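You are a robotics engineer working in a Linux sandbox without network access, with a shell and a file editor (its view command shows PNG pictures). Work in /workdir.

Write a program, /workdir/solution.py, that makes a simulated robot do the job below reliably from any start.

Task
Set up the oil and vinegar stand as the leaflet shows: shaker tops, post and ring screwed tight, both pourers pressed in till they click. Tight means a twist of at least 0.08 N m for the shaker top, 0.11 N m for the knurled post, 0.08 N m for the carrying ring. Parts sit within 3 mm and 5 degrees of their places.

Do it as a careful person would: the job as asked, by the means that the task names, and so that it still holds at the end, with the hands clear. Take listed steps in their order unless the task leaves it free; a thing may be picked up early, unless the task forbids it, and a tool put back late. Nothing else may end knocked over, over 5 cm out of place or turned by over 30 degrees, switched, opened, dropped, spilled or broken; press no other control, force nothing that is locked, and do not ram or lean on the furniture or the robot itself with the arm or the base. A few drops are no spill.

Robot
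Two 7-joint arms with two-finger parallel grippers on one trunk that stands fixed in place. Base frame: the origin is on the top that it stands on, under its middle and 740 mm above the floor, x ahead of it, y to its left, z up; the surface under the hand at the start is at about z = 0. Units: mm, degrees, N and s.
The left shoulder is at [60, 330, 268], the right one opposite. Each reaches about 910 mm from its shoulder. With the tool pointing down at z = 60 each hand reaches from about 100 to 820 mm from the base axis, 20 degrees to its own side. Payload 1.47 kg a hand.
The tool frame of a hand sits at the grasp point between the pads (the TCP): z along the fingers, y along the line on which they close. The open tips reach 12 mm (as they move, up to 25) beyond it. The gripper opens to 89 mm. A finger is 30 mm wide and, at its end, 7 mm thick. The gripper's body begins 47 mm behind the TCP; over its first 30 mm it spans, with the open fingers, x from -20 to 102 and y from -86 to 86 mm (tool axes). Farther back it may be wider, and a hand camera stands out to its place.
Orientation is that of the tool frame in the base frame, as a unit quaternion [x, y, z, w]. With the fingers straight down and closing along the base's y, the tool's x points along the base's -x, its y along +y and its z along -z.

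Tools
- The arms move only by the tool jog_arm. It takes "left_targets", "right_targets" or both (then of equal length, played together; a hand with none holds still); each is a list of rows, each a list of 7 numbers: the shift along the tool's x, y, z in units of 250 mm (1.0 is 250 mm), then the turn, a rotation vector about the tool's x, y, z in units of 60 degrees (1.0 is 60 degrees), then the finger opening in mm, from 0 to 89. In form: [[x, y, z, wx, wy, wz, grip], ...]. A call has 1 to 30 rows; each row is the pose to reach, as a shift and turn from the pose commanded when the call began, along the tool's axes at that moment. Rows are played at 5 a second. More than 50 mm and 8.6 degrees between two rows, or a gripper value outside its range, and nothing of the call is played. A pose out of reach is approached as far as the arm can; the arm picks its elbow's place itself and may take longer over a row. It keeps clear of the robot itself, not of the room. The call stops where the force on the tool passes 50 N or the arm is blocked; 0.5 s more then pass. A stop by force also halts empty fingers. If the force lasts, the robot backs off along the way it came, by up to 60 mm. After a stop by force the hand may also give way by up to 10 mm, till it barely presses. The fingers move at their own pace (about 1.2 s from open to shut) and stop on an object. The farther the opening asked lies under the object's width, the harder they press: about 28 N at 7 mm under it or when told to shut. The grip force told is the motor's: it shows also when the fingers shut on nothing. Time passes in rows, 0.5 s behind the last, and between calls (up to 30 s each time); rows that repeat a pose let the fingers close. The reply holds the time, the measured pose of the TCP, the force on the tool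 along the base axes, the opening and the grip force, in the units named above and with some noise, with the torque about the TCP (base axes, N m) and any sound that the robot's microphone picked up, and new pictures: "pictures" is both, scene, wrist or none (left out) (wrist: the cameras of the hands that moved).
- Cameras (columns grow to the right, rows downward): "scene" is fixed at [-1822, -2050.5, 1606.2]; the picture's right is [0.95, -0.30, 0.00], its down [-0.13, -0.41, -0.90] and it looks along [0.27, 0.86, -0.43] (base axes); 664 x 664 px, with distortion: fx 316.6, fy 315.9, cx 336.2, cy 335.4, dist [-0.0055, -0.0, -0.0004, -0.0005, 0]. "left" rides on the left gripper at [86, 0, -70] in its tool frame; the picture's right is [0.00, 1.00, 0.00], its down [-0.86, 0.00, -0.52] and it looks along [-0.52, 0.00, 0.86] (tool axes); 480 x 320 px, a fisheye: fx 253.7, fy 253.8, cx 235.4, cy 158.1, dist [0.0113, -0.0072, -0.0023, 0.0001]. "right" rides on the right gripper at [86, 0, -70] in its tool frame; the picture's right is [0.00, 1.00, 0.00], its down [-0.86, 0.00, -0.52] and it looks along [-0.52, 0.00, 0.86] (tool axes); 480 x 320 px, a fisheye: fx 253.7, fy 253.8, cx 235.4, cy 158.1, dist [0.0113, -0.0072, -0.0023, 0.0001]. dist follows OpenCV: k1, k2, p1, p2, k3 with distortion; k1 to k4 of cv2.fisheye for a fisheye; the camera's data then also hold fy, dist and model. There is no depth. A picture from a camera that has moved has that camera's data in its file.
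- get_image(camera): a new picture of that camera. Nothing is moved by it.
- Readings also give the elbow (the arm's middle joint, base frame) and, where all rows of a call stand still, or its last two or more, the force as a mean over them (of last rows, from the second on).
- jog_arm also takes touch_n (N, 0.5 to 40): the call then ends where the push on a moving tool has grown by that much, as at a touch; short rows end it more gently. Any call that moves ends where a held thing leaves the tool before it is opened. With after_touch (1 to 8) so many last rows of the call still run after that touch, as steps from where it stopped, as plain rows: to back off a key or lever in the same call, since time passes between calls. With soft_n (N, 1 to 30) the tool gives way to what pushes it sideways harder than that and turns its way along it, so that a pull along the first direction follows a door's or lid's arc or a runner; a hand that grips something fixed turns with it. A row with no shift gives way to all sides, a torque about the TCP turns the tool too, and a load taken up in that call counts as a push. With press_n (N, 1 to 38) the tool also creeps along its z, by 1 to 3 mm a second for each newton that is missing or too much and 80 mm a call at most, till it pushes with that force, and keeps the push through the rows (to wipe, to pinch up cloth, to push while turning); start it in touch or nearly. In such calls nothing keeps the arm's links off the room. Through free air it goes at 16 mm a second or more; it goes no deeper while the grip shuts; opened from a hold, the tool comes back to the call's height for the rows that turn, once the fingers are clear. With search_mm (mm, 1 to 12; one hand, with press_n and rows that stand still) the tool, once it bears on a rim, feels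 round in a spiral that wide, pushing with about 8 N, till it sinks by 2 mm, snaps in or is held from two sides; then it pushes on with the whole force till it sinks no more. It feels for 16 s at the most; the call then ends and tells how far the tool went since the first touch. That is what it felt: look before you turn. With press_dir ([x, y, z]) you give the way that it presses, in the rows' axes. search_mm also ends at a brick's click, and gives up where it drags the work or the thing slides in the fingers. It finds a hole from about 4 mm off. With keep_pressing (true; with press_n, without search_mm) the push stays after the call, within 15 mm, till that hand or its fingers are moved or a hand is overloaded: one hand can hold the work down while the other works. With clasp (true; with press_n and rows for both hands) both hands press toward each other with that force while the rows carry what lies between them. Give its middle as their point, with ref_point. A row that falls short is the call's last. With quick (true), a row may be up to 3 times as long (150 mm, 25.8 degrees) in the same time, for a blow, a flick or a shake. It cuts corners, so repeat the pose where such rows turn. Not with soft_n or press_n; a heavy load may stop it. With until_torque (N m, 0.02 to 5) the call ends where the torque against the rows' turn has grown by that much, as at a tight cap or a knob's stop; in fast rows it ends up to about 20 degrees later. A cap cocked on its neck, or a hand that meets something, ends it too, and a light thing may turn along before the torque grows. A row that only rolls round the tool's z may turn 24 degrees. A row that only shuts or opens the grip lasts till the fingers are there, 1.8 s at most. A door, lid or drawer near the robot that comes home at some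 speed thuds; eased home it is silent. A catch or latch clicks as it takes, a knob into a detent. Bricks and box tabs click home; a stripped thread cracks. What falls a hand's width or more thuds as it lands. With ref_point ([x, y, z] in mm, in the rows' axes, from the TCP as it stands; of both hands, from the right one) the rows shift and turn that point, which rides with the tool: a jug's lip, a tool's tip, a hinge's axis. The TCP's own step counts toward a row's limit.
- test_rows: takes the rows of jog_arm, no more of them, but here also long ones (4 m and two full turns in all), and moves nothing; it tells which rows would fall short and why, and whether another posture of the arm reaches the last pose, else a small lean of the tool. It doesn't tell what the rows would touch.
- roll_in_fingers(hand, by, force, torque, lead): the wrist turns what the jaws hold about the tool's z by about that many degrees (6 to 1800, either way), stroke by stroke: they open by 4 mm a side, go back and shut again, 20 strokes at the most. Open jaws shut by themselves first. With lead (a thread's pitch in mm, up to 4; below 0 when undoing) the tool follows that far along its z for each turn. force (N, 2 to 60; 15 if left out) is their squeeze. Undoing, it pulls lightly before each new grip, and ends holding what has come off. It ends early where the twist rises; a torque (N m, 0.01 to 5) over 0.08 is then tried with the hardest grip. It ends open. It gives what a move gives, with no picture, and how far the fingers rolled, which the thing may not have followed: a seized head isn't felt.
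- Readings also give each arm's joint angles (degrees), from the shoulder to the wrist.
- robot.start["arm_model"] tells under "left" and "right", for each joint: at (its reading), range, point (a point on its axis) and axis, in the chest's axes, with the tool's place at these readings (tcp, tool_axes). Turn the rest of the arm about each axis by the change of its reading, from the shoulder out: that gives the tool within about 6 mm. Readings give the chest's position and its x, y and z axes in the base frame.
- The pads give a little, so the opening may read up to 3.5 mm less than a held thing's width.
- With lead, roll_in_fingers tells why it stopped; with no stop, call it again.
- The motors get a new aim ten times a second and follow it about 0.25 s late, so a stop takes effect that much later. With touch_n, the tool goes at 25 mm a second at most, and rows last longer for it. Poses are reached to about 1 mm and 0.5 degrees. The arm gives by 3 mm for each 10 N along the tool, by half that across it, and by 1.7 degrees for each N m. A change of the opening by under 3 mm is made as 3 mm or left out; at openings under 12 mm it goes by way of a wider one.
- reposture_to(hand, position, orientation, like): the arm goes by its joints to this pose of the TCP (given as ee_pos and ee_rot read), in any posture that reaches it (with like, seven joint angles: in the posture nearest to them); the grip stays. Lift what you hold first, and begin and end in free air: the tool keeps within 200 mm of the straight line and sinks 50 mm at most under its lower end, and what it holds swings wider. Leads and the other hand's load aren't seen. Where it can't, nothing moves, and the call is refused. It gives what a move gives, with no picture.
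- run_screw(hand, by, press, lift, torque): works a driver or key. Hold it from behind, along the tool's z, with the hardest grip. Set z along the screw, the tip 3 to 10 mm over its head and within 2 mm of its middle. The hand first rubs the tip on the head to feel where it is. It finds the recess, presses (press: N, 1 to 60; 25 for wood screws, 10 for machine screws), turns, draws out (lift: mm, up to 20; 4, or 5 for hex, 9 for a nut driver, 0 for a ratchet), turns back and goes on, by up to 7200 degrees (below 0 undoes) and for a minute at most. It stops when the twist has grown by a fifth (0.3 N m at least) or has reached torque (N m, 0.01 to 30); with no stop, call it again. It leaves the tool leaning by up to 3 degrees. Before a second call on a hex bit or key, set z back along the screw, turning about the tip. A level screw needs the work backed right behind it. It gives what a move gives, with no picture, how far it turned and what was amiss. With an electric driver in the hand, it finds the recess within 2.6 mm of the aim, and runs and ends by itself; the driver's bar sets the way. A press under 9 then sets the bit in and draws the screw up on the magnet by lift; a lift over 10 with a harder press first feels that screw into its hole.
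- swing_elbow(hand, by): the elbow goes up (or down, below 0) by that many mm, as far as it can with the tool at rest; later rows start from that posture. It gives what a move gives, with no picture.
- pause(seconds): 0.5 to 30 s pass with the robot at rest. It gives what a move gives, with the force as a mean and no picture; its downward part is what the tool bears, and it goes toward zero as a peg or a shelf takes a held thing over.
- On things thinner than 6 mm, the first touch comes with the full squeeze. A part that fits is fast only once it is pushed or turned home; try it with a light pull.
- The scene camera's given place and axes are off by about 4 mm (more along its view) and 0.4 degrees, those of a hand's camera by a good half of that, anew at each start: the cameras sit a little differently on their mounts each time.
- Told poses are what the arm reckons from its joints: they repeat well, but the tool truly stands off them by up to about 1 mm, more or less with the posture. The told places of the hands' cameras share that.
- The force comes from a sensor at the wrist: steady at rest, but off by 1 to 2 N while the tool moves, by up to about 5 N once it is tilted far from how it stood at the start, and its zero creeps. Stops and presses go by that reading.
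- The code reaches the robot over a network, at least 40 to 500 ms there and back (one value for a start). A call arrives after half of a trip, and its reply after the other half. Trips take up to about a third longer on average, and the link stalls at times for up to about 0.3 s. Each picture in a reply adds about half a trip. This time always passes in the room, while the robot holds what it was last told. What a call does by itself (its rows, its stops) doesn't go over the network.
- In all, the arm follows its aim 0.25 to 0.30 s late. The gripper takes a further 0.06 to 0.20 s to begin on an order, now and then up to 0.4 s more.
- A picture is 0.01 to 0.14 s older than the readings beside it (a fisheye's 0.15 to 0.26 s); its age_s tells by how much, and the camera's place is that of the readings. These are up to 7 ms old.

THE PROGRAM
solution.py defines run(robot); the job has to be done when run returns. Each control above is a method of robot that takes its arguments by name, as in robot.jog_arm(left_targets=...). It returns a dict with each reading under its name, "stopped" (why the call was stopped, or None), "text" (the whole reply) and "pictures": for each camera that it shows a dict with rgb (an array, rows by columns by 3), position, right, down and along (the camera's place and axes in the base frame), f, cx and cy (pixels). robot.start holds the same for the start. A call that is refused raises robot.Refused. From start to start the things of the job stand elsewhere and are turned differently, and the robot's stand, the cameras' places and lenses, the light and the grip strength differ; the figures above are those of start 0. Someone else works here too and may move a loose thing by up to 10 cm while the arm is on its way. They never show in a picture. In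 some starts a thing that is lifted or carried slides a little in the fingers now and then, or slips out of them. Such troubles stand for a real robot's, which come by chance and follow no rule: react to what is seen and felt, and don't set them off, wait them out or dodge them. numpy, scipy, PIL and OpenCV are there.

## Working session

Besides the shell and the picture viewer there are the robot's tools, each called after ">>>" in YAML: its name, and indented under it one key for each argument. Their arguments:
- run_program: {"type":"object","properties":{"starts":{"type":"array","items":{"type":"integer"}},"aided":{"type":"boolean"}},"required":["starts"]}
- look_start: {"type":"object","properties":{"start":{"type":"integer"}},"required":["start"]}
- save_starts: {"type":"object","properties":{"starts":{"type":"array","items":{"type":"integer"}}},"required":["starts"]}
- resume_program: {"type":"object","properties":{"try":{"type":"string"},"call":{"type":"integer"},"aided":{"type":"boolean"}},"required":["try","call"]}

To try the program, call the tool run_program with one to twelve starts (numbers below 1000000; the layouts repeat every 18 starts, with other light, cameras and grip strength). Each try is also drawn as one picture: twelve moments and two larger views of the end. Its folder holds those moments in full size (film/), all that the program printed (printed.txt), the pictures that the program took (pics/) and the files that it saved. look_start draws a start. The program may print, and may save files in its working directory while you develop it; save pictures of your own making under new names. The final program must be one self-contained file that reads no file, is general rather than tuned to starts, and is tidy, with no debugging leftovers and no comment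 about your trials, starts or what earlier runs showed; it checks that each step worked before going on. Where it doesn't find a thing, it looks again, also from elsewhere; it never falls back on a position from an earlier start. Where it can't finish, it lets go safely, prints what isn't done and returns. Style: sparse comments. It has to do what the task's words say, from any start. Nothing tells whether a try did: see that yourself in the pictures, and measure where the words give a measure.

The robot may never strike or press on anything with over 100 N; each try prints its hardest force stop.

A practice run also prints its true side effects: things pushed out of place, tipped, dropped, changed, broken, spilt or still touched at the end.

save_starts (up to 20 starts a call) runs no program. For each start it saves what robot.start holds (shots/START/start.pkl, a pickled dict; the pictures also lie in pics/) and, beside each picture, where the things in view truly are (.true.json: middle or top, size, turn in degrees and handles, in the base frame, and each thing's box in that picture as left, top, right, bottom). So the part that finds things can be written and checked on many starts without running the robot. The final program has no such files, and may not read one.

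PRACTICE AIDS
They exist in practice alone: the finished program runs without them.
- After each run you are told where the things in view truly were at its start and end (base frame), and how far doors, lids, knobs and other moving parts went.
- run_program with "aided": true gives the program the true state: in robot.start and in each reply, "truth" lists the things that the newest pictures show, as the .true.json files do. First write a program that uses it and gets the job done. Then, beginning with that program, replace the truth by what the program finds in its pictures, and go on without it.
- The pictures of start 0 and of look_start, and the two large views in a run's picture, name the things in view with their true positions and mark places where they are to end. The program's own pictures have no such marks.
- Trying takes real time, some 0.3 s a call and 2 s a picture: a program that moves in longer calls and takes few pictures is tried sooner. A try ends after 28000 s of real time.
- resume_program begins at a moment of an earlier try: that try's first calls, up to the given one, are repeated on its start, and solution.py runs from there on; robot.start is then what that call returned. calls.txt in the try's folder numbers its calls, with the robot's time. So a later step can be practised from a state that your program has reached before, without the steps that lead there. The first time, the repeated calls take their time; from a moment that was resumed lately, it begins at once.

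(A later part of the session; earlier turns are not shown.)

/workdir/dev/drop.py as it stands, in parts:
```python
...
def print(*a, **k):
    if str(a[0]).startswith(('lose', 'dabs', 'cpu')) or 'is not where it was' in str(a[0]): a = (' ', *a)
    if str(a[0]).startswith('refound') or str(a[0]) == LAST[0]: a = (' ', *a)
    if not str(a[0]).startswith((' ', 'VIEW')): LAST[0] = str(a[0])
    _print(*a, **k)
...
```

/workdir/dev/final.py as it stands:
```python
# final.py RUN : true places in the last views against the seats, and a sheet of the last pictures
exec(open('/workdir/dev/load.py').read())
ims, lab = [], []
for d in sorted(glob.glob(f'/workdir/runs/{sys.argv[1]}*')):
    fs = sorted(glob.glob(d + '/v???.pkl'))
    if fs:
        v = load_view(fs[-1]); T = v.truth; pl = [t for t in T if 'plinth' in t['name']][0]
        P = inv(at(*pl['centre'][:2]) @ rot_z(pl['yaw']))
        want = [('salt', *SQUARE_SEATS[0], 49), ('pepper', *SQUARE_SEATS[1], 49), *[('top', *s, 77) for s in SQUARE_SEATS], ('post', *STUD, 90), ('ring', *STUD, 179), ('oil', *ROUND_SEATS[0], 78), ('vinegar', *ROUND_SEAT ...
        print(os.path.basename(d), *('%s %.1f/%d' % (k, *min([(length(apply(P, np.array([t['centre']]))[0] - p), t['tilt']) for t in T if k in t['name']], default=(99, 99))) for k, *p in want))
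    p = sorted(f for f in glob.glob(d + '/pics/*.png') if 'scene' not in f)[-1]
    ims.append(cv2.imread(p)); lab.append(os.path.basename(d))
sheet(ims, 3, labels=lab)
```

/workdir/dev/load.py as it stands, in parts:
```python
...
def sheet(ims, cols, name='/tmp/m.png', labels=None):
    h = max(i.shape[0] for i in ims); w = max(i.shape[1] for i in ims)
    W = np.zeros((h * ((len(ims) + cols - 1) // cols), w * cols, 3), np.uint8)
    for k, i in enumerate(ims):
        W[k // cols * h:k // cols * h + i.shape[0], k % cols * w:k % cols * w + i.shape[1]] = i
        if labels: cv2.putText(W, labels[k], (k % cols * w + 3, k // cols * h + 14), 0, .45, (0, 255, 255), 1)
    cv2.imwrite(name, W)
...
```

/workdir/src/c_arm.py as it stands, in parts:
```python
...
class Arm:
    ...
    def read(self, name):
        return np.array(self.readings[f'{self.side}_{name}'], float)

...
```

View /tmp/m.png

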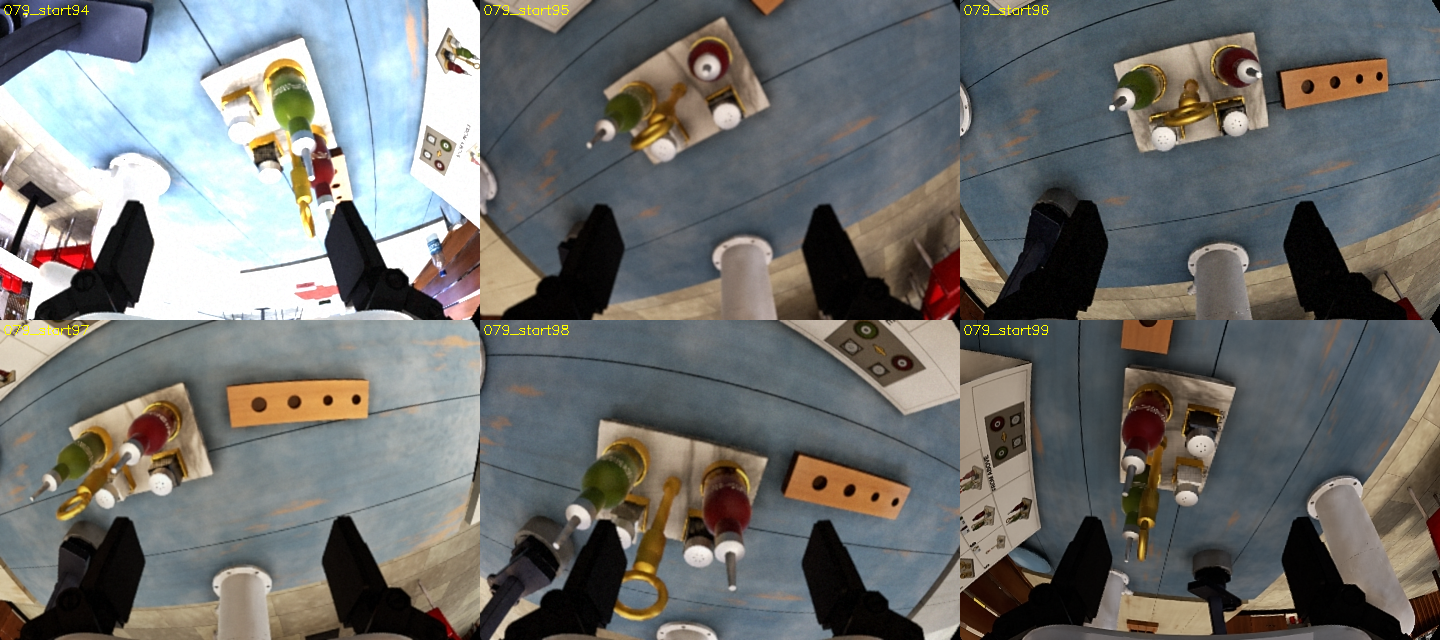

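View /workdir/runs/079_start94/film.png

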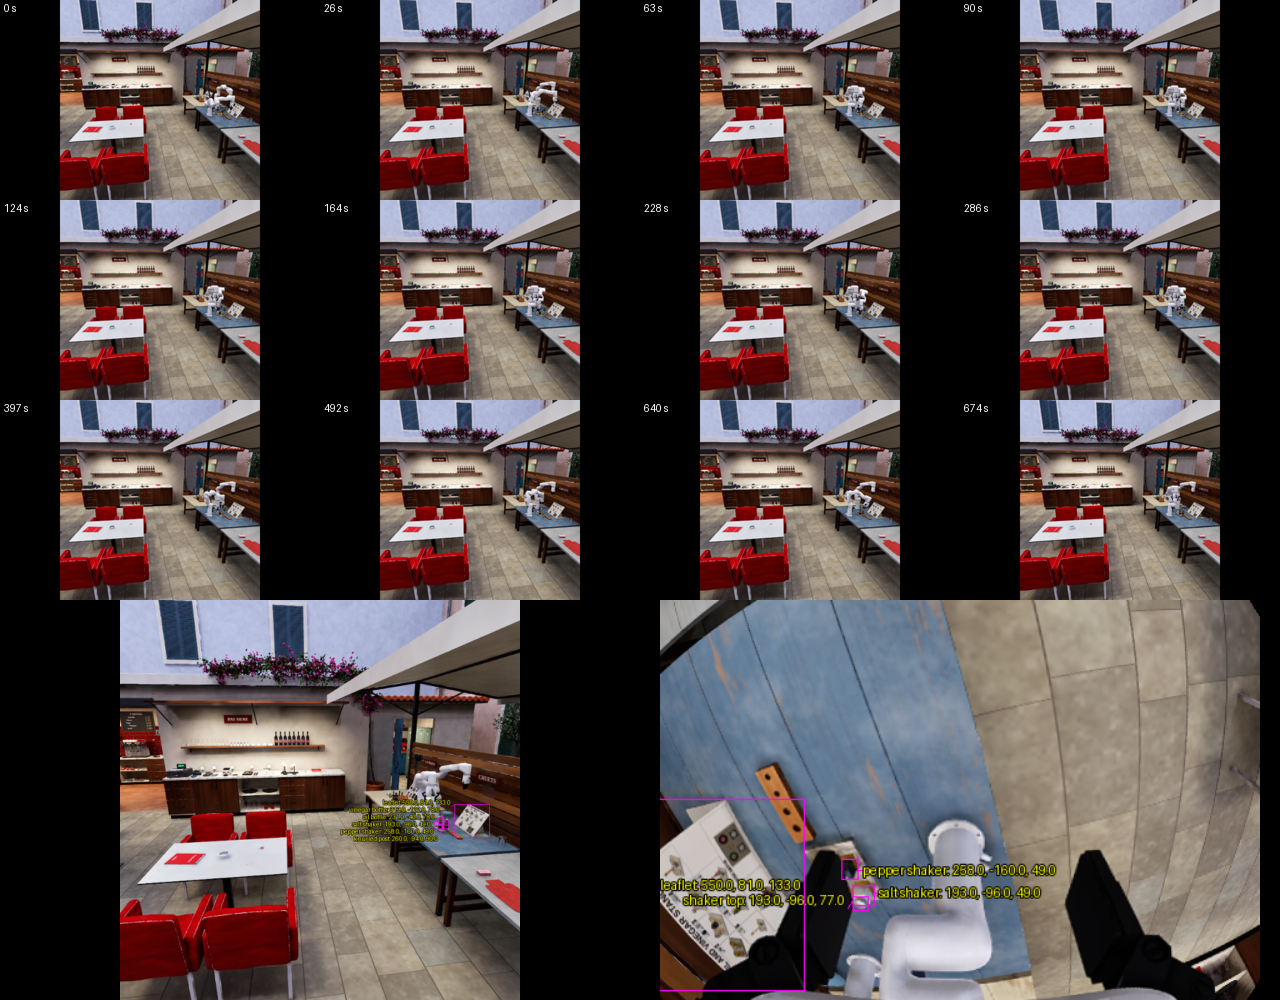

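```bash
cd /workdir && export OMP_NUM_THREADS=1 && python - <<'E'
exec(open('/workdir/dev/load.py').read())
fs = sorted(f for f in glob.glob('/workdir/runs/079_start94/pics/*.png') if 'scene' not in f)
print(len(fs))
fs = fs[4:]
sheet([cv2.resize(cv2.imread(p), (240, 160), interpolation=cv2.INTER_AREA) for p in fs], 7, labels=[os.path.basename(p) for p in fs])
E
```

```text
53
```

View /tmp/m.png

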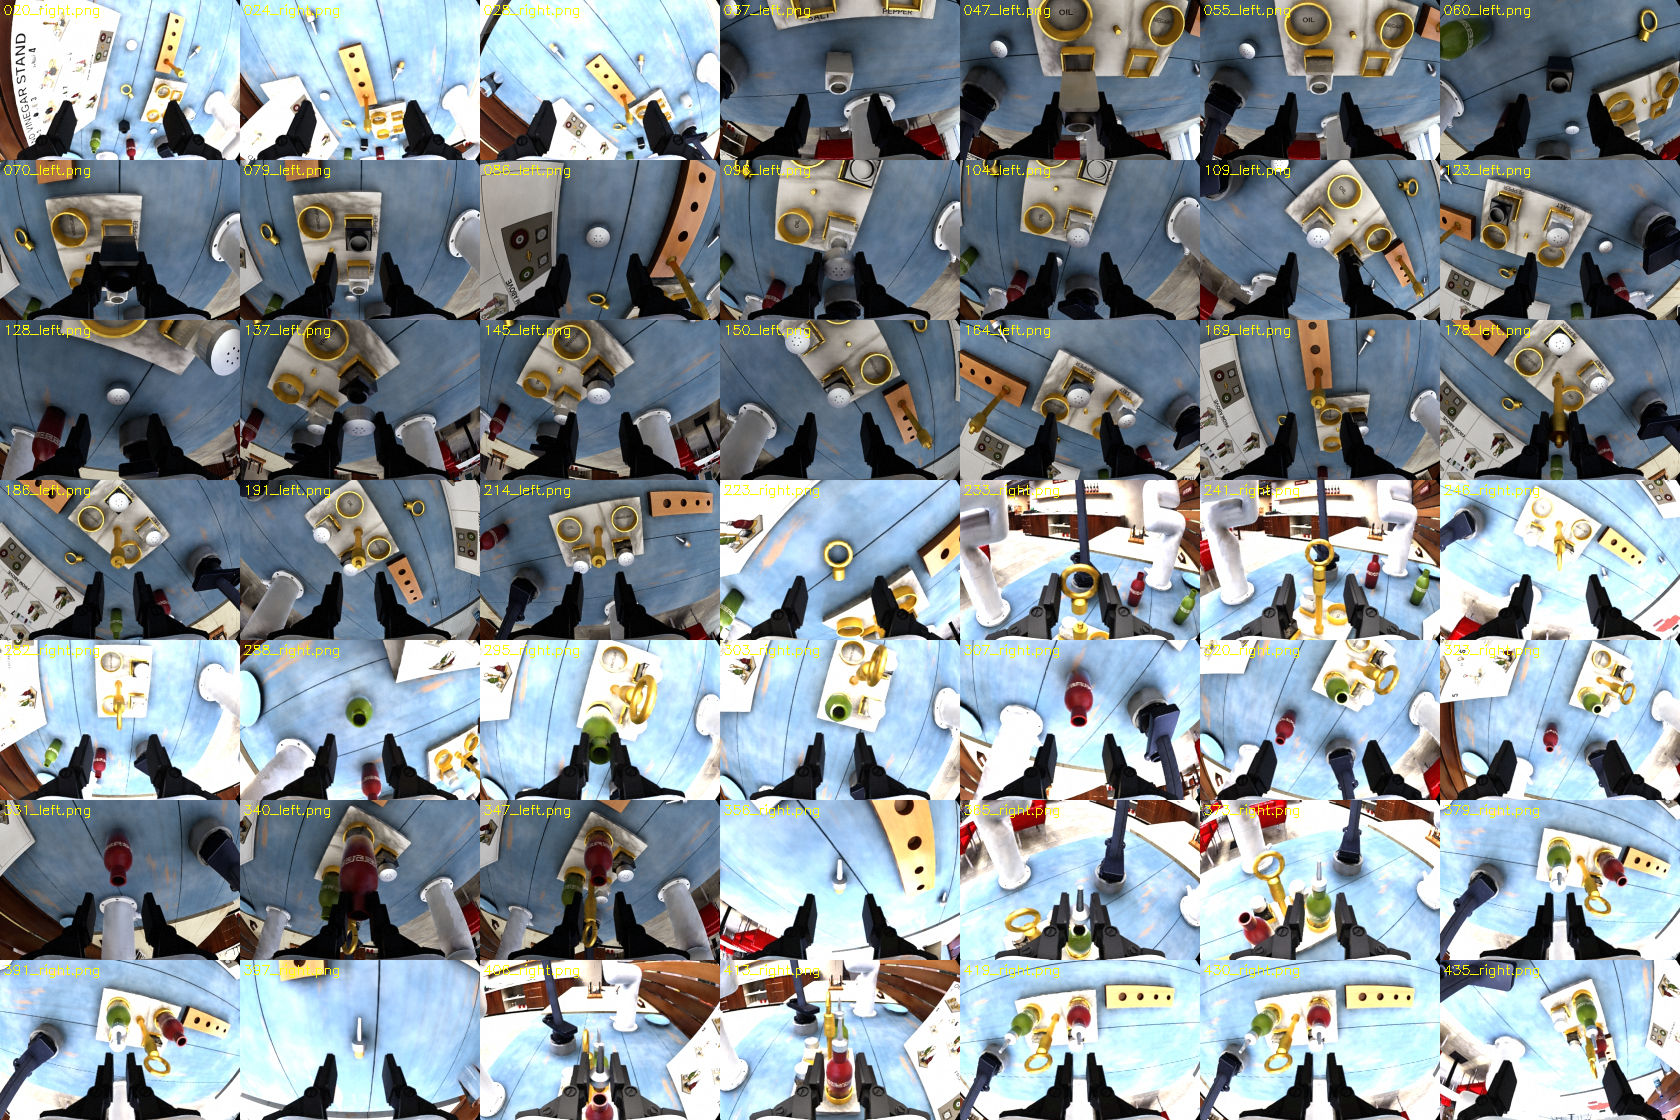

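>>> run_program:
  starts: [100,101,102,103,104,105]

```text
start 100: the program ran to its end; ended at 735 s after 452 calls; force stops 0; side effects: none; picture: runs/080_start100/film.png
truly, at the start (base frame, mm): salt shaker middle [380.0, 238.0, 29.0], turned 57.0 degrees; pepper shaker middle [378.0, 175.0, 29.0], turned -9.0 degrees; oil bottle middle [182.0, 106.0, 58.0], turned -152.0 degrees; vinegar bottle middle [455.0, -25.0, 58.0], turned -63.0 degrees; shaker top middle [183.0, -311.0, 9.0], turned -91.0 degrees; shaker top middle [386.0, -230.0, 9.0], turned 155.0 degrees; knurled post middle [290.0, -259.0, 75.0], turned -86.0 degrees; carrying ring middle [160.0, -128.0, 7.0], turned -135.0 degrees; pourer middle [491.0, -430.0, 11.0], turned 135.0 degrees; pourer middle [438.0, -123.0, 11.0], turned -177.0 degrees; leaflet middle [620.0, -136.0, 133.0], turned -93.0 degrees; marble plinth middle [305.0, -50.0, 20.0], turned -90.0 degrees; fittings block middle [294.0, -319.0, 10.0], turned -86.0 degrees; water glass middle [695.0, -570.0, 45.0], turned -65.0 degrees
truly, at the end (base frame, mm): salt shaker middle [269.0, -5.0, 49.0], turned -1.0 degrees; pepper shaker middle [269.0, -95.0, 49.0], turned -1.0 degrees; oil bottle middle [336.0, 8.0, 78.0], turned -127.0 degrees; vinegar bottle middle [336.0, -108.0, 78.0], turned 180.0 degrees; shaker top middle [269.0, -5.0, 77.0], turned 116.0 degrees; shaker top middle [269.0, -95.0, 77.0], turned 21.0 degrees; knurled post middle [317.0, -50.0, 90.0], turned -66.0 degrees; carrying ring middle [317.0, -50.0, 179.0], turned -88.0 degrees; pourer middle [336.0, -108.0, 151.0], turned -59.0 degrees; pourer middle [336.0, 8.0, 151.0], turned 36.0 degrees
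stopped (left hand): the held thing left the tool; the commanded pose is now the measured one
The stand is set up.

start 101: the program ran to its end; ended at 670 s after 390 calls; force stops 0; side effects: none; picture: runs/080_start101/film.png
truly, at the start (base frame, mm): salt shaker middle [127.0, 136.0, 29.0], turned 157.0 degrees; pepper shaker middle [72.0, 63.0, 29.0], turned -20.0 degrees; oil bottle middle [79.0, -131.0, 58.0], turned 11.0 degrees; vinegar bottle middle [159.0, 243.0, 58.0], turned 97.0 degrees; shaker top middle [523.0, -286.0, 9.0], turned 39.0 degrees; shaker top middle [282.0, -245.0, 9.0], turned -124.0 degrees; knurled post middle [403.0, -113.0, 75.0], turned -45.0 degrees; carrying ring middle [182.0, -162.0, 7.0], turned 18.0 degrees; pourer middle [393.0, -319.0, 11.0], turned -139.0 degrees; pourer middle [317.0, 66.0, 11.0], turned -91.0 degrees; leaflet middle [541.0, 104.0, 133.0], turned -43.0 degrees; fittings block middle [446.0, -155.0, 10.0], turned -45.0 degrees; marble plinth middle [251.0, -32.0, 20.0], turned -45.0 degrees
truly, at the end (base frame, mm): salt shaker middle [194.0, -26.0, 49.0], turned 136.0 degrees; pepper shaker middle [258.0, -89.0, 49.0], turned -44.0 degrees; oil bottle middle [231.0, 31.0, 78.0], turned 50.0 degrees; vinegar bottle middle [314.0, -51.0, 78.0], turned 110.0 degrees; shaker top middle [258.0, -89.0, 77.0], turned -127.0 degrees; shaker top middle [194.0, -26.0, 77.0], turned 15.0 degrees; knurled post middle [260.0, -23.0, 90.0], turned 3.0 degrees; carrying ring middle [260.0, -23.0, 179.0], turned 135.0 degrees; pourer middle [314.0, -51.0, 151.0], turned -14.0 degrees; pourer middle [231.0, 31.0, 151.0], turned -145.0 degrees
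The stand is set up.

start 102: the program ran to its end; ended at 744 s after 394 calls; force stops 0; side effects: none; picture: runs/080_start102/film.png
truly, at the start (base frame, mm): salt shaker middle [267.0, -314.0, 29.0], turned -101.0 degrees; pepper shaker middle [196.0, 253.0, 29.0], turned 16.0 degrees; oil bottle middle [166.0, -34.0, 58.0], turned -40.0 degrees; vinegar bottle middle [207.0, 113.0, 58.0], turned -10.0 degrees; shaker top middle [696.0, -230.0, 9.0], turned -12.0 degrees; shaker top middle [348.0, -350.0, 9.0], turned -36.0 degrees; knurled post middle [478.0, -174.0, 75.0], turned -47.0 degrees; carrying ring middle [446.0, -424.0, 7.0], turned 39.0 degrees; pourer middle [428.0, -241.0, 11.0], turned -156.0 degrees; pourer middle [514.0, -83.0, 11.0], turned 105.0 degrees; leaflet middle [524.0, 125.0, 133.0], turned -47.0 degrees; marble plinth middle [322.0, -102.0, 20.0], turned -45.0 degrees; fittings block middle [519.0, -218.0, 10.0], turned -47.0 degrees
truly, at the end (base frame, mm): salt shaker middle [265.0, -96.0, 49.0], turned -136.0 degrees; pepper shaker middle [328.0, -160.0, 49.0], turned 135.0 degrees; oil bottle middle [302.0, -40.0, 78.0], turned -65.0 degrees; vinegar bottle middle [384.0, -122.0, 78.0], turned 56.0 degrees; shaker top middle [328.0, -160.0, 77.0], turned 127.0 degrees; shaker top middle [265.0, -96.0, 77.0], turned 75.0 degrees; knurled post middle [330.0, -94.0, 90.0], turned -43.0 degrees; carrying ring middle [330.0, -94.0, 179.0], turned -48.0 degrees; pourer middle [384.0, -122.0, 151.0], turned -30.0 degrees; pourer middle [302.0, -40.0, 151.0], turned 91.0 degrees; leaflet middle [524.0, 125.0, 133.0], turned -47.0 degrees
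no free way for the right arm
The stand is set up.

start 103: the program ran to its end; ended at 849 s after 467 calls; force stops 0; side effects: none; picture: runs/080_start103/film.png
truly, at the start (base frame, mm): salt shaker middle [71.0, -115.0, 29.0], turned -7.0 degrees; pepper shaker middle [142.0, 210.0, 29.0], turned 162.0 degrees; oil bottle middle [262.0, 123.0, 58.0], turned 99.0 degrees; shaker top middle [250.0, -260.0, 9.0], turned 142.0 degrees; shaker top middle [442.0, -91.0, 9.0], turned 167.0 degrees; knurled post middle [368.0, -148.0, 75.0], turned -45.0 degrees; carrying ring middle [305.0, 17.0, 7.0], turned -70.0 degrees; pourer middle [497.0, -317.0, 11.0], turned -149.0 degrees; pourer middle [526.0, -223.0, 11.0], turned -51.0 degrees; leaflet middle [459.0, 169.0, 133.0], turned -48.0 degrees; fittings block middle [410.0, -191.0, 10.0], turned -45.0 degrees; marble plinth middle [216.0, -67.0, 20.0], turned -45.0 degrees; water glass middle [859.0, -159.0, 45.0], turned -20.0 degrees
truly, at the end (base frame, mm): salt shaker middle [158.0, -61.0, 49.0], turned -47.0 degrees; pepper shaker middle [222.0, -124.0, 49.0], turned -136.0 degrees; oil bottle middle [196.0, -5.0, 78.0], turned -124.0 degrees; vinegar bottle middle [278.0, -87.0, 78.0], turned 141.0 degrees; shaker top middle [158.0, -61.0, 77.0], turned -38.0 degrees; shaker top middle [222.0, -124.0, 77.0], turned -21.0 degrees; knurled post middle [224.0, -59.0, 90.0], turned -68.0 degrees; carrying ring middle [224.0, -59.0, 179.0], turned -45.0 degrees; pourer middle [278.0, -87.0, 151.0], turned -20.0 degrees; leaflet middle [459.0, 169.0, 133.0], turned -48.0 degrees
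reposture_to was refused: it found no way there; nothing moved
reposture_to was refused: it found no way there; nothing moved
The stand is set up.

start 104: the program ran to its end; ended at 681 s after 407 calls; force stops 0; side effects: none; picture: runs/080_start104/film.png
truly, at the start (base frame, mm): salt shaker middle [107.0, 3.0, 29.0], turned -96.0 degrees; pepper shaker middle [185.0, -148.0, 29.0], turned 60.0 degrees; oil bottle middle [340.0, 135.0, 58.0], turned 91.0 degrees; vinegar bottle middle [214.0, -40.0, 58.0], turned 88.0 degrees; shaker top middle [343.0, -356.0, 9.0], turned 94.0 degrees; shaker top middle [711.0, -308.0, 9.0], turned 141.0 degrees; knurled post middle [530.0, -285.0, 75.0], turned -42.0 degrees; carrying ring middle [489.0, -313.0, 7.0], turned 35.0 degrees; pourer middle [401.0, -459.0, 11.0], turned 62.0 degrees; pourer middle [657.0, -461.0, 11.0], turned -128.0 degrees; leaflet middle [692.0, -7.0, 133.0], turned -38.0 degrees; marble plinth middle [392.0, -173.0, 20.0], turned -45.0 degrees; fittings block middle [574.0, -326.0, 10.0], turned -42.0 degrees
truly, at the end (base frame, mm): salt shaker middle [336.0, -167.0, 49.0], turned -45.0 degrees; pepper shaker middle [399.0, -230.0, 49.0], turned 43.0 degrees; oil bottle middle [373.0, -111.0, 78.0], turned 10.0 degrees; vinegar bottle middle [455.0, -193.0, 78.0], turned 156.0 degrees; shaker top middle [336.0, -167.0, 77.0], turned -43.0 degrees; shaker top middle [399.0, -230.0, 77.0], turned 0.0 degrees; knurled post middle [401.0, -165.0, 90.0], turned -30.0 degrees; carrying ring middle [401.0, -165.0, 179.0], turned -44.0 degrees; pourer middle [373.0, -111.0, 151.0], turned 106.0 degrees; pourer middle [455.0, -193.0, 151.0], turned -48.0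 degrees
The stand is set up.

start 105: the program ran to its end; ended at 636 s after 382 calls; force stops 0; side effects: none; picture: runs/080_start105/film.png
truly, at the start (base frame, mm): salt shaker middle [278.0, 133.0, 29.0], turned -73.0 degrees; pepper shaker middle [100.0, 32.0, 29.0], turned 1.0 degrees; oil bottle middle [425.0, 17.0, 58.0], turned 117.0 degrees; vinegar bottle middle [218.0, 215.0, 58.0], turned 102.0 degrees; shaker top middle [459.0, -298.0, 9.0], turned 122.0 degrees; shaker top middle [349.0, -181.0, 9.0], turned 13.0 degrees; knurled post middle [395.0, -121.0, 75.0], turned -43.0 degrees; carrying ring middle [617.0, -215.0, 7.0], turned -145.0 degrees; pourer middle [92.0, -199.0, 11.0], turned -120.0 degrees; pourer middle [534.0, -127.0, 11.0], turned -5.0 degrees; leaflet middle [435.0, 273.0, 133.0], turned -56.0 degrees; fittings block middle [439.0, -161.0, 10.0], turned -43.0 degrees; marble plinth middle [251.0, -32.0, 20.0], turned -45.0 degrees
truly, at the end (base frame, mm): salt shaker middle [194.0, -25.0, 49.0], turned -136.0 degrees; pepper shaker middle [257.0, -89.0, 49.0], turned -45.0 degrees; oil bottle middle [232.0, 31.0, 78.0], turned 63.0 degrees; vinegar bottle middle [314.0, -51.0, 78.0], turned 144.0 degrees; shaker top middle [194.0, -25.0, 77.0], turned -134.0 degrees; shaker top middle [257.0, -89.0, 77.0], turned -158.0 degrees; knurled post middle [260.0, -23.0, 90.0], turned -63.0 degrees; carrying ring middle [260.0, -23.0, 179.0], turned -47.0 degrees; pourer middle [314.0, -51.0, 151.0], turned 0.0 degrees; pourer middle [232.0, 31.0, 151.0], turned 0.0 degrees; leaflet middle [435.0, 273.0, 133.0], turned -56.0 degrees
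The stand is set up.
```

```bash
cd /workdir && export OMP_NUM_THREADS=1 && python dev/final.py 080 && cp /tmp/m.png /tmp/m1.png && python - <<'E'
exec(open('/workdir/dev/load.py').read())
fs = sorted(f for f in glob.glob('/workdir/runs/080_start100/pics/*.png') if 'scene' not in f)
print(len(fs))
fs = fs[4:]
sheet([cv2.resize(cv2.imread(p), (240, 160), interpolation=cv2.INTER_AREA) for p in fs], 8, labels=[os.path.basename(p) for p in fs])
E
```

```text
61
```

View /tmp/m1.png

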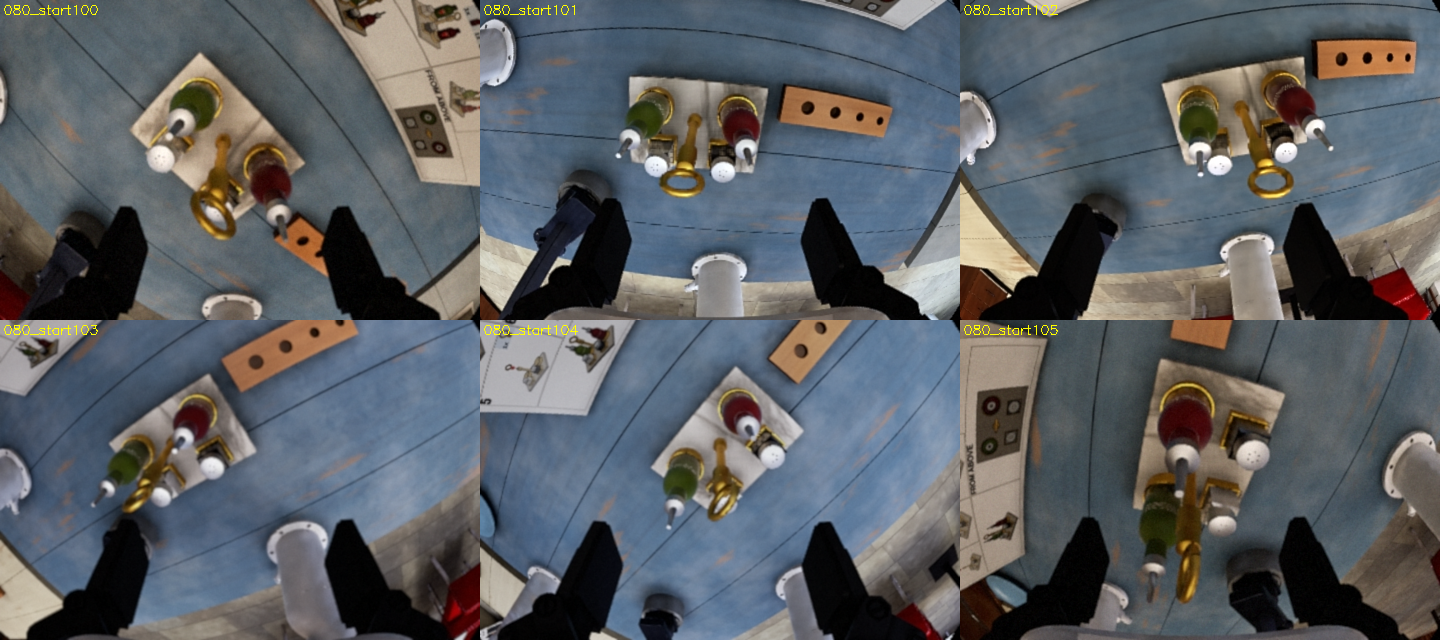

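View /tmp/m.png

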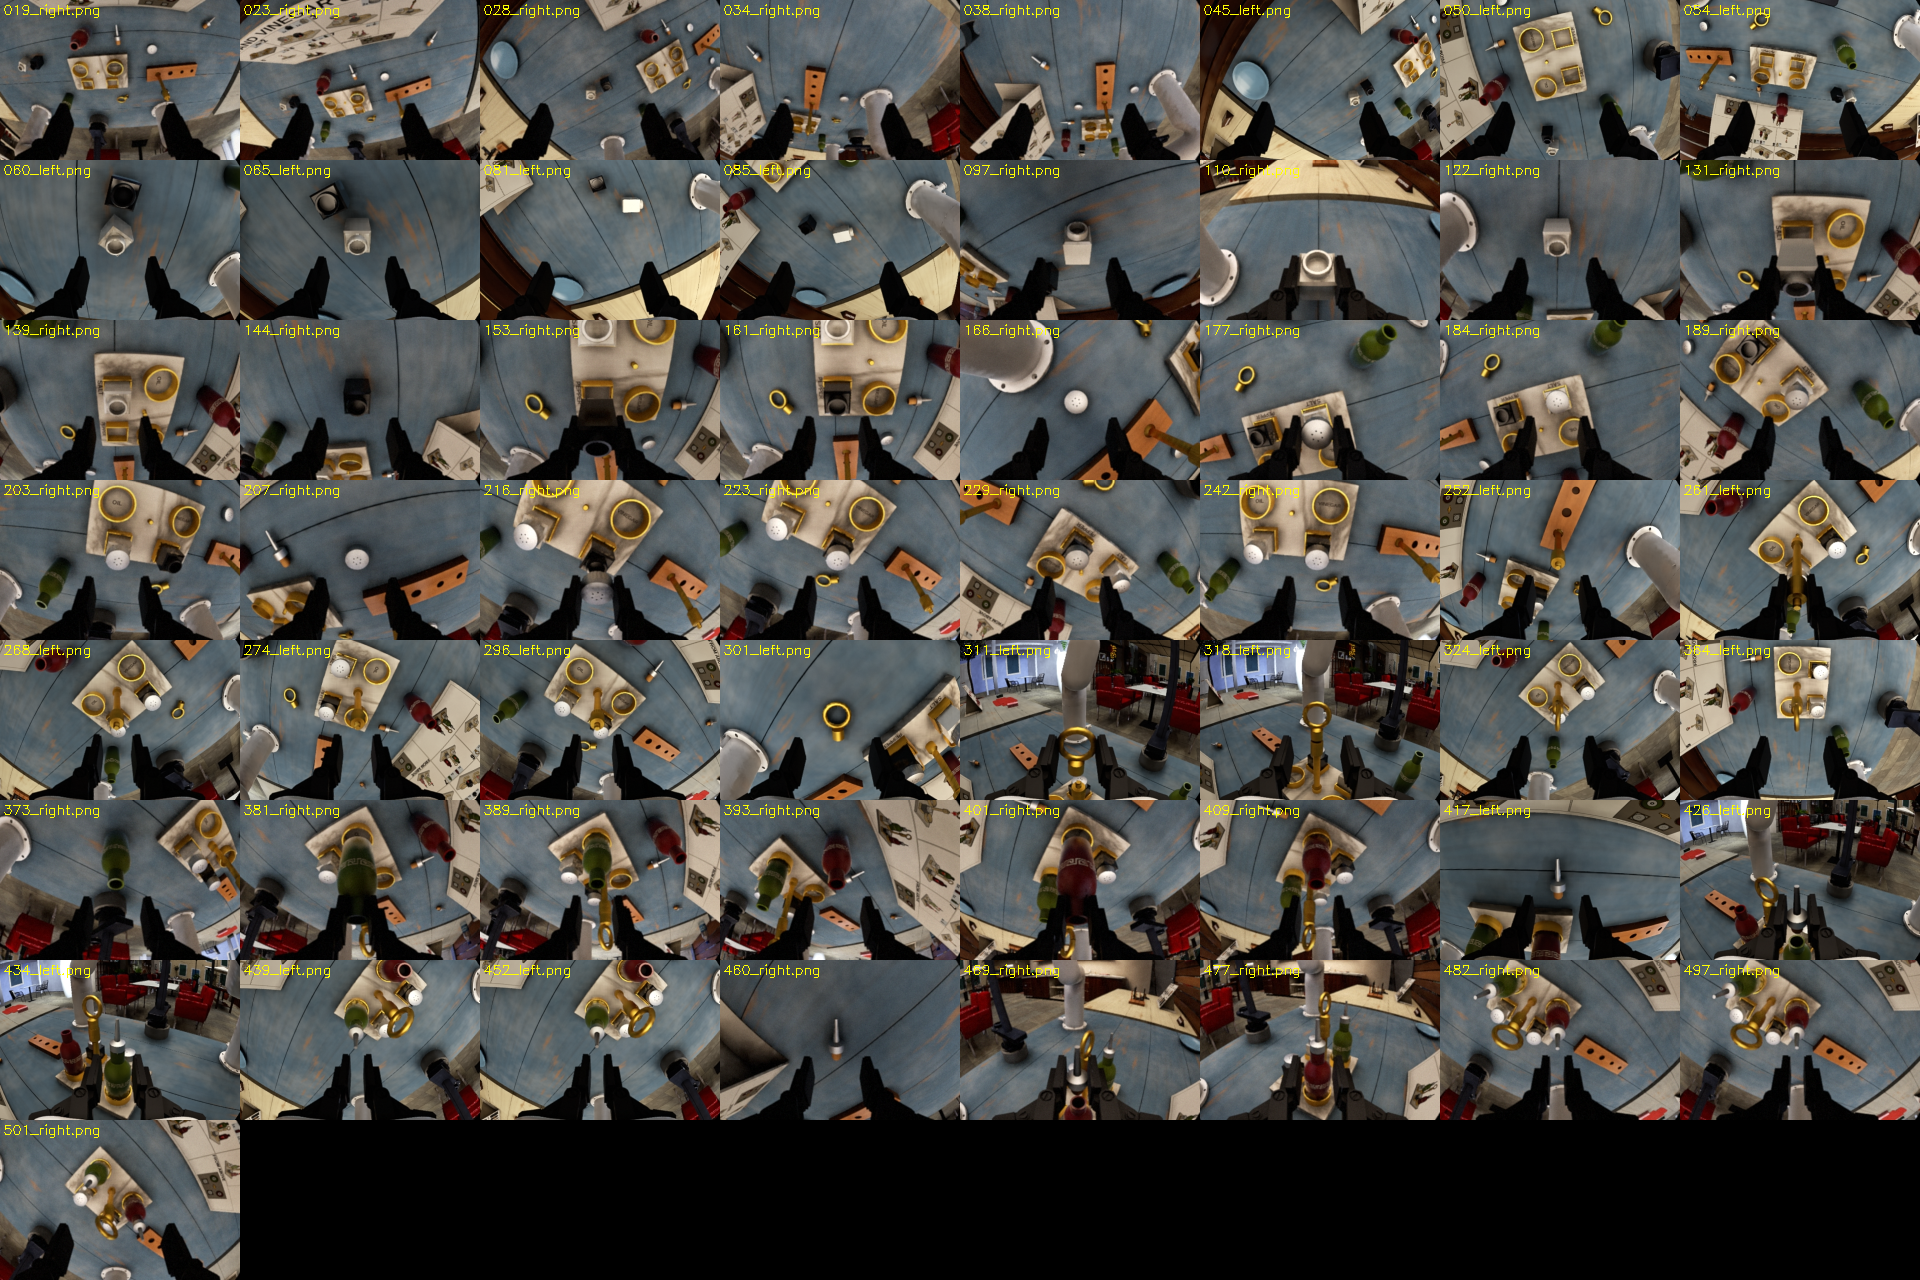

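>>> run_program:
  starts: [106,107,108,109,110,111]

```text
start 106: the program ran to its end; ended at 775 s after 461 calls; force stops 0; side effects: none; picture: runs/081_start106/film.png
truly, at the start (base frame, mm): salt shaker middle [804.0, -127.0, 29.0], turned 159.0 degrees; pepper shaker middle [750.0, -2.0, 29.0], turned -121.0 degrees; oil bottle middle [574.0, 184.0, 58.0], turned 34.0 degrees; vinegar bottle middle [631.0, -97.0, 58.0], turned -83.0 degrees; shaker top middle [506.0, 138.0, 9.0], turned 175.0 degrees; shaker top middle [285.0, -181.0, 9.0], turned -39.0 degrees; knurled post middle [269.0, -56.0, 75.0], turned -179.0 degrees; carrying ring middle [529.0, -140.0, 7.0], turned 77.0 degrees; pourer middle [252.0, 78.0, 11.0], turned -40.0 degrees; pourer middle [443.0, -174.0, 11.0], turned -1.0 degrees; leaflet middle [559.0, -319.0, 133.0], turned 179.0 degrees; marble plinth middle [450.0, -5.0, 20.0], turned -180.0 degrees; fittings block middle [209.0, -57.0, 10.0], turned -179.0 degrees
truly, at the end (base frame, mm): salt shaker middle [495.0, 31.0, 49.0], turned 91.0 degrees; pepper shaker middle [405.0, 31.0, 49.0], turned -179.0 degrees; oil bottle middle [507.0, -35.0, 78.0], turned 74.0 degrees; vinegar bottle middle [392.0, -35.0, 78.0], turned -9.0 degrees; shaker top middle [405.0, 31.0, 77.0], turned -37.0 degrees; shaker top middle [495.0, 31.0, 77.0], turned 149.0 degrees; knurled post middle [450.0, -17.0, 90.0], turned -126.0 degrees; carrying ring middle [450.0, -17.0, 179.0], turned 3.0 degrees; pourer middle [507.0, -35.0, 151.0], turned -42.0 degrees; pourer middle [392.0, -35.0, 151.0], turned -166.0 degrees; leaflet middle [562.0, -324.0, 133.0], turned 178.0 degrees
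stopped in row 5 (right hand): the held thing left the tool; the commanded pose is now the measured one
stopped in row 5 (left hand): the held thing left the tool; the commanded pose is now the measured one
The stand is set up.

start 107: the simulator could not run this start; take another

start 108: the program ran to its end; ended at 753 s after 401 calls; force stops 0; side effects: none; picture: runs/081_start108/film.png
truly, at the start (base frame, mm): salt shaker middle [272.0, 148.0, 29.0], turned -31.0 degrees; pepper shaker middle [229.0, -221.0, 29.0], turned 173.0 degrees; oil bottle middle [418.0, 136.0, 58.0], turned -130.0 degrees; vinegar bottle middle [149.0, 120.0, 58.0], turned -165.0 degrees; shaker top middle [257.0, -326.0, 9.0], turned 134.0 degrees; shaker top middle [180.0, -341.0, 9.0], turned -79.0 degrees; knurled post middle [368.0, -246.0, 75.0], turned -91.0 degrees; carrying ring middle [440.0, -21.0, 7.0], turned -56.0 degrees; pourer middle [125.0, -161.0, 11.0], turned 48.0 degrees; leaflet middle [635.0, -140.0, 133.0], turned -100.0 degrees; fittings block middle [367.0, -306.0, 10.0], turned -91.0 degrees; marble plinth middle [305.0, -50.0, 20.0], turned -90.0 degrees; water glass middle [695.0, -570.0, 45.0], turned -65.0 degrees
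truly, at the end (base frame, mm): salt shaker middle [269.0, -5.0, 49.0], turned 1.0 degrees; pepper shaker middle [269.0, -95.0, 49.0], turned -180.0 degrees; oil bottle middle [335.0, 8.0, 78.0], turned 147.0 degrees; vinegar bottle middle [335.0, -108.0, 78.0], turned -128.0 degrees; shaker top middle [269.0, -95.0, 77.0], turned -86.0 degrees; shaker top middle [269.0, -5.0, 77.0], turned 66.0 degrees; knurled post middle [317.0, -50.0, 90.0], turned -79.0 degrees; carrying ring middle [317.0, -50.0, 179.0], turned -91.0 degrees; pourer middle [335.0, -108.0, 151.0], turned 57.0 degrees; pourer middle [335.0, 8.0, 151.0], turned 16.0 degrees
The stand is set up.

start 109: the program ran to its end; ended at 670 s after 378 calls; force stops 0; side effects: none; picture: runs/081_start109/film.png
truly, at the start (base frame, mm): salt shaker middle [241.0, 56.0, 29.0], turned -151.0 degrees; pepper shaker middle [199.0, 108.0, 29.0], turned -60.0 degrees; oil bottle middle [27.0, 148.0, 58.0], turned -20.0 degrees; vinegar bottle middle [143.0, 48.0, 58.0], turned -103.0 degrees; shaker top middle [366.0, -253.0, 9.0], turned -34.0 degrees; shaker top middle [669.0, -63.0, 9.0], turned 92.0 degrees; knurled post middle [495.0, -181.0, 75.0], turned -54.0 degrees; carrying ring middle [208.0, -196.0, 7.0], turned -142.0 degrees; pourer middle [430.0, -17.0, 11.0], turned -145.0 degrees; pourer middle [395.0, -336.0, 11.0], turned 12.0 degrees; leaflet middle [474.0, 191.0, 133.0], turned -51.0 degrees; fittings block middle [530.0, -229.0, 10.0], turned -54.0 degrees; marble plinth middle [322.0, -102.0, 20.0], turned -45.0 degrees
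truly, at the end (base frame, mm): salt shaker middle [265.0, -95.0, 49.0], turned -135.0 degrees; pepper shaker middle [328.0, -159.0, 49.0], turned -47.0 degrees; oil bottle middle [303.0, -39.0, 78.0], turned 126.0 degrees; vinegar bottle middle [385.0, -122.0, 78.0], turned -13.0 degrees; shaker top middle [265.0, -95.0, 77.0], turned 137.0 degrees; shaker top middle [328.0, -159.0, 77.0], turned -15.0 degrees; knurled post middle [331.0, -94.0, 90.0], turned -47.0 degrees; carrying ring middle [331.0, -94.0, 179.0], turned -45.0 degrees; pourer middle [303.0, -39.0, 151.0], turned -1.0 degrees; pourer middle [385.0, -122.0, 151.0], turned -32.0 degrees; leaflet middle [474.0, 191.0, 133.0], turned -51.0 degrees
The stand is set up.

start 110: the program ran to its end; ended at 658 s after 421 calls; force stops 0; side effects: none; picture: runs/081_start110/film.png
truly, at the start (base frame, mm): salt shaker middle [464.0, -150.0, 29.0], turned -47.0 degrees; pepper shaker middle [757.0, 68.0, 29.0], turned -20.0 degrees; oil bottle middle [603.0, 94.0, 58.0], turned 79.0 degrees; vinegar bottle middle [772.0, -163.0, 58.0], turned 92.0 degrees; shaker top middle [320.0, 112.0, 9.0], turned 26.0 degrees; shaker top middle [95.0, 143.0, 9.0], turned -91.0 degrees; knurled post middle [267.0, -93.0, 75.0], turned -172.0 degrees; carrying ring middle [488.0, 142.0, 7.0], turned 97.0 degrees; pourer middle [287.0, -6.0, 11.0], turned 161.0 degrees; pourer middle [232.0, 11.0, 11.0], turned 95.0 degrees; leaflet middle [516.0, -363.0, 133.0], turned -178.0 degrees; marble plinth middle [450.0, -5.0, 20.0], turned -180.0 degrees; fittings block middle [208.0, -101.0, 10.0], turned -172.0 degrees
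truly, at the end (base frame, mm): salt shaker middle [495.0, 31.0, 49.0], turned -91.0 degrees; pepper shaker middle [405.0, 31.0, 49.0], turned -89.0 degrees; oil bottle middle [509.0, -35.0, 78.0], turned 114.0 degrees; vinegar bottle middle [392.0, -35.0, 78.0], turned 100.0 degrees; shaker top middle [405.0, 31.0, 77.0], turned -166.0 degrees; shaker top middle [495.0, 31.0, 77.0], turned 82.0 degrees; knurled post middle [450.0, -17.0, 90.0], turned -140.0 degrees; carrying ring middle [450.0, -17.0, 179.0], turned 2.0 degrees; pourer middle [509.0, -35.0, 151.0], turned 45.0 degrees; pourer middle [392.0, -35.0, 151.0], turned -165.0 degrees; leaflet middle [516.0, -363.0, 133.0], turned -178.0 degrees
stopped in row 5 (left hand): the held thing left the tool; the commanded pose is now the measured one
The stand is set up.

start 111: the program ran to its end; ended at 594 s after 390 calls; force stops 0; side effects: none; picture: runs/081_start111/film.png
truly, at the start (base frame, mm): salt shaker middle [440.0, -34.0, 29.0], turned 135.0 degrees; pepper shaker middle [413.0, 78.0, 29.0], turned 157.0 degrees; oil bottle middle [339.0, 270.0, 58.0], turned 158.0 degrees; vinegar bottle middle [395.0, 381.0, 58.0], turned -55.0 degrees; shaker top middle [126.0, -165.0, 9.0], turned -25.0 degrees; shaker top middle [212.0, -271.0, 9.0], turned -120.0 degrees; knurled post middle [358.0, -142.0, 75.0], turned -94.0 degrees; carrying ring middle [172.0, -12.0, 7.0], turned 73.0 degrees; pourer middle [542.0, -191.0, 11.0], turned -102.0 degrees; pourer middle [210.0, -130.0, 11.0], turned 128.0 degrees; leaflet middle [636.0, 133.0, 133.0], turned -92.0 degrees; marble plinth middle [305.0, 50.0, 20.0], turned -90.0 degrees; fittings block middle [353.0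, -202.0, 10.0], turned -94.0 degrees
truly, at the end (base frame, mm): salt shaker middle [270.0, 94.0, 49.0], turned 180.0 degrees; pepper shaker middle [269.0, 5.0, 49.0], turned -179.0 degrees; oil bottle middle [336.0, 108.0, 78.0], turned -119.0 degrees; vinegar bottle middle [335.0, -8.0, 78.0], turned -123.0 degrees; shaker top middle [269.0, 5.0, 77.0], turned 157.0 degrees; shaker top middle [270.0, 94.0, 77.0], turned 30.0 degrees; knurled post middle [317.0, 50.0, 90.0], turned -68.0 degrees; carrying ring middle [317.0, 50.0, 179.0], turned 89.0 degrees; pourer middle [335.0, -8.0, 151.0], turned -27.0 degrees; pourer middle [336.0, 108.0, 151.0], turned 49.0 degrees
The stand is set up.
```

```bash
cd /workdir && export OMP_NUM_THREADS=1 && cat > dev/allpics.py <<'E'
exec(open('/workdir/dev/load.py').read())
fs = sorted(f for f in glob.glob(f'/workdir/runs/{sys.argv[1]}/pics/*.png') if 'scene' not in f)[4:]
sheet([cv2.resize(cv2.imread(p), (240, 160), interpolation=cv2.INTER_AREA) for p in fs], 8, labels=[os.path.basename(p) for p in fs])
E
python dev/allpics.py 081_start106; cp /tmp/m.png /tmp/m1.png; python dev/allpics.py 081_start110; ls runs | tail -7; ls runs/081_start107 2>/dev/null
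```

```text
080_start104
080_start105
081_start106
081_start108
081_start109
081_start110
081_start111
```

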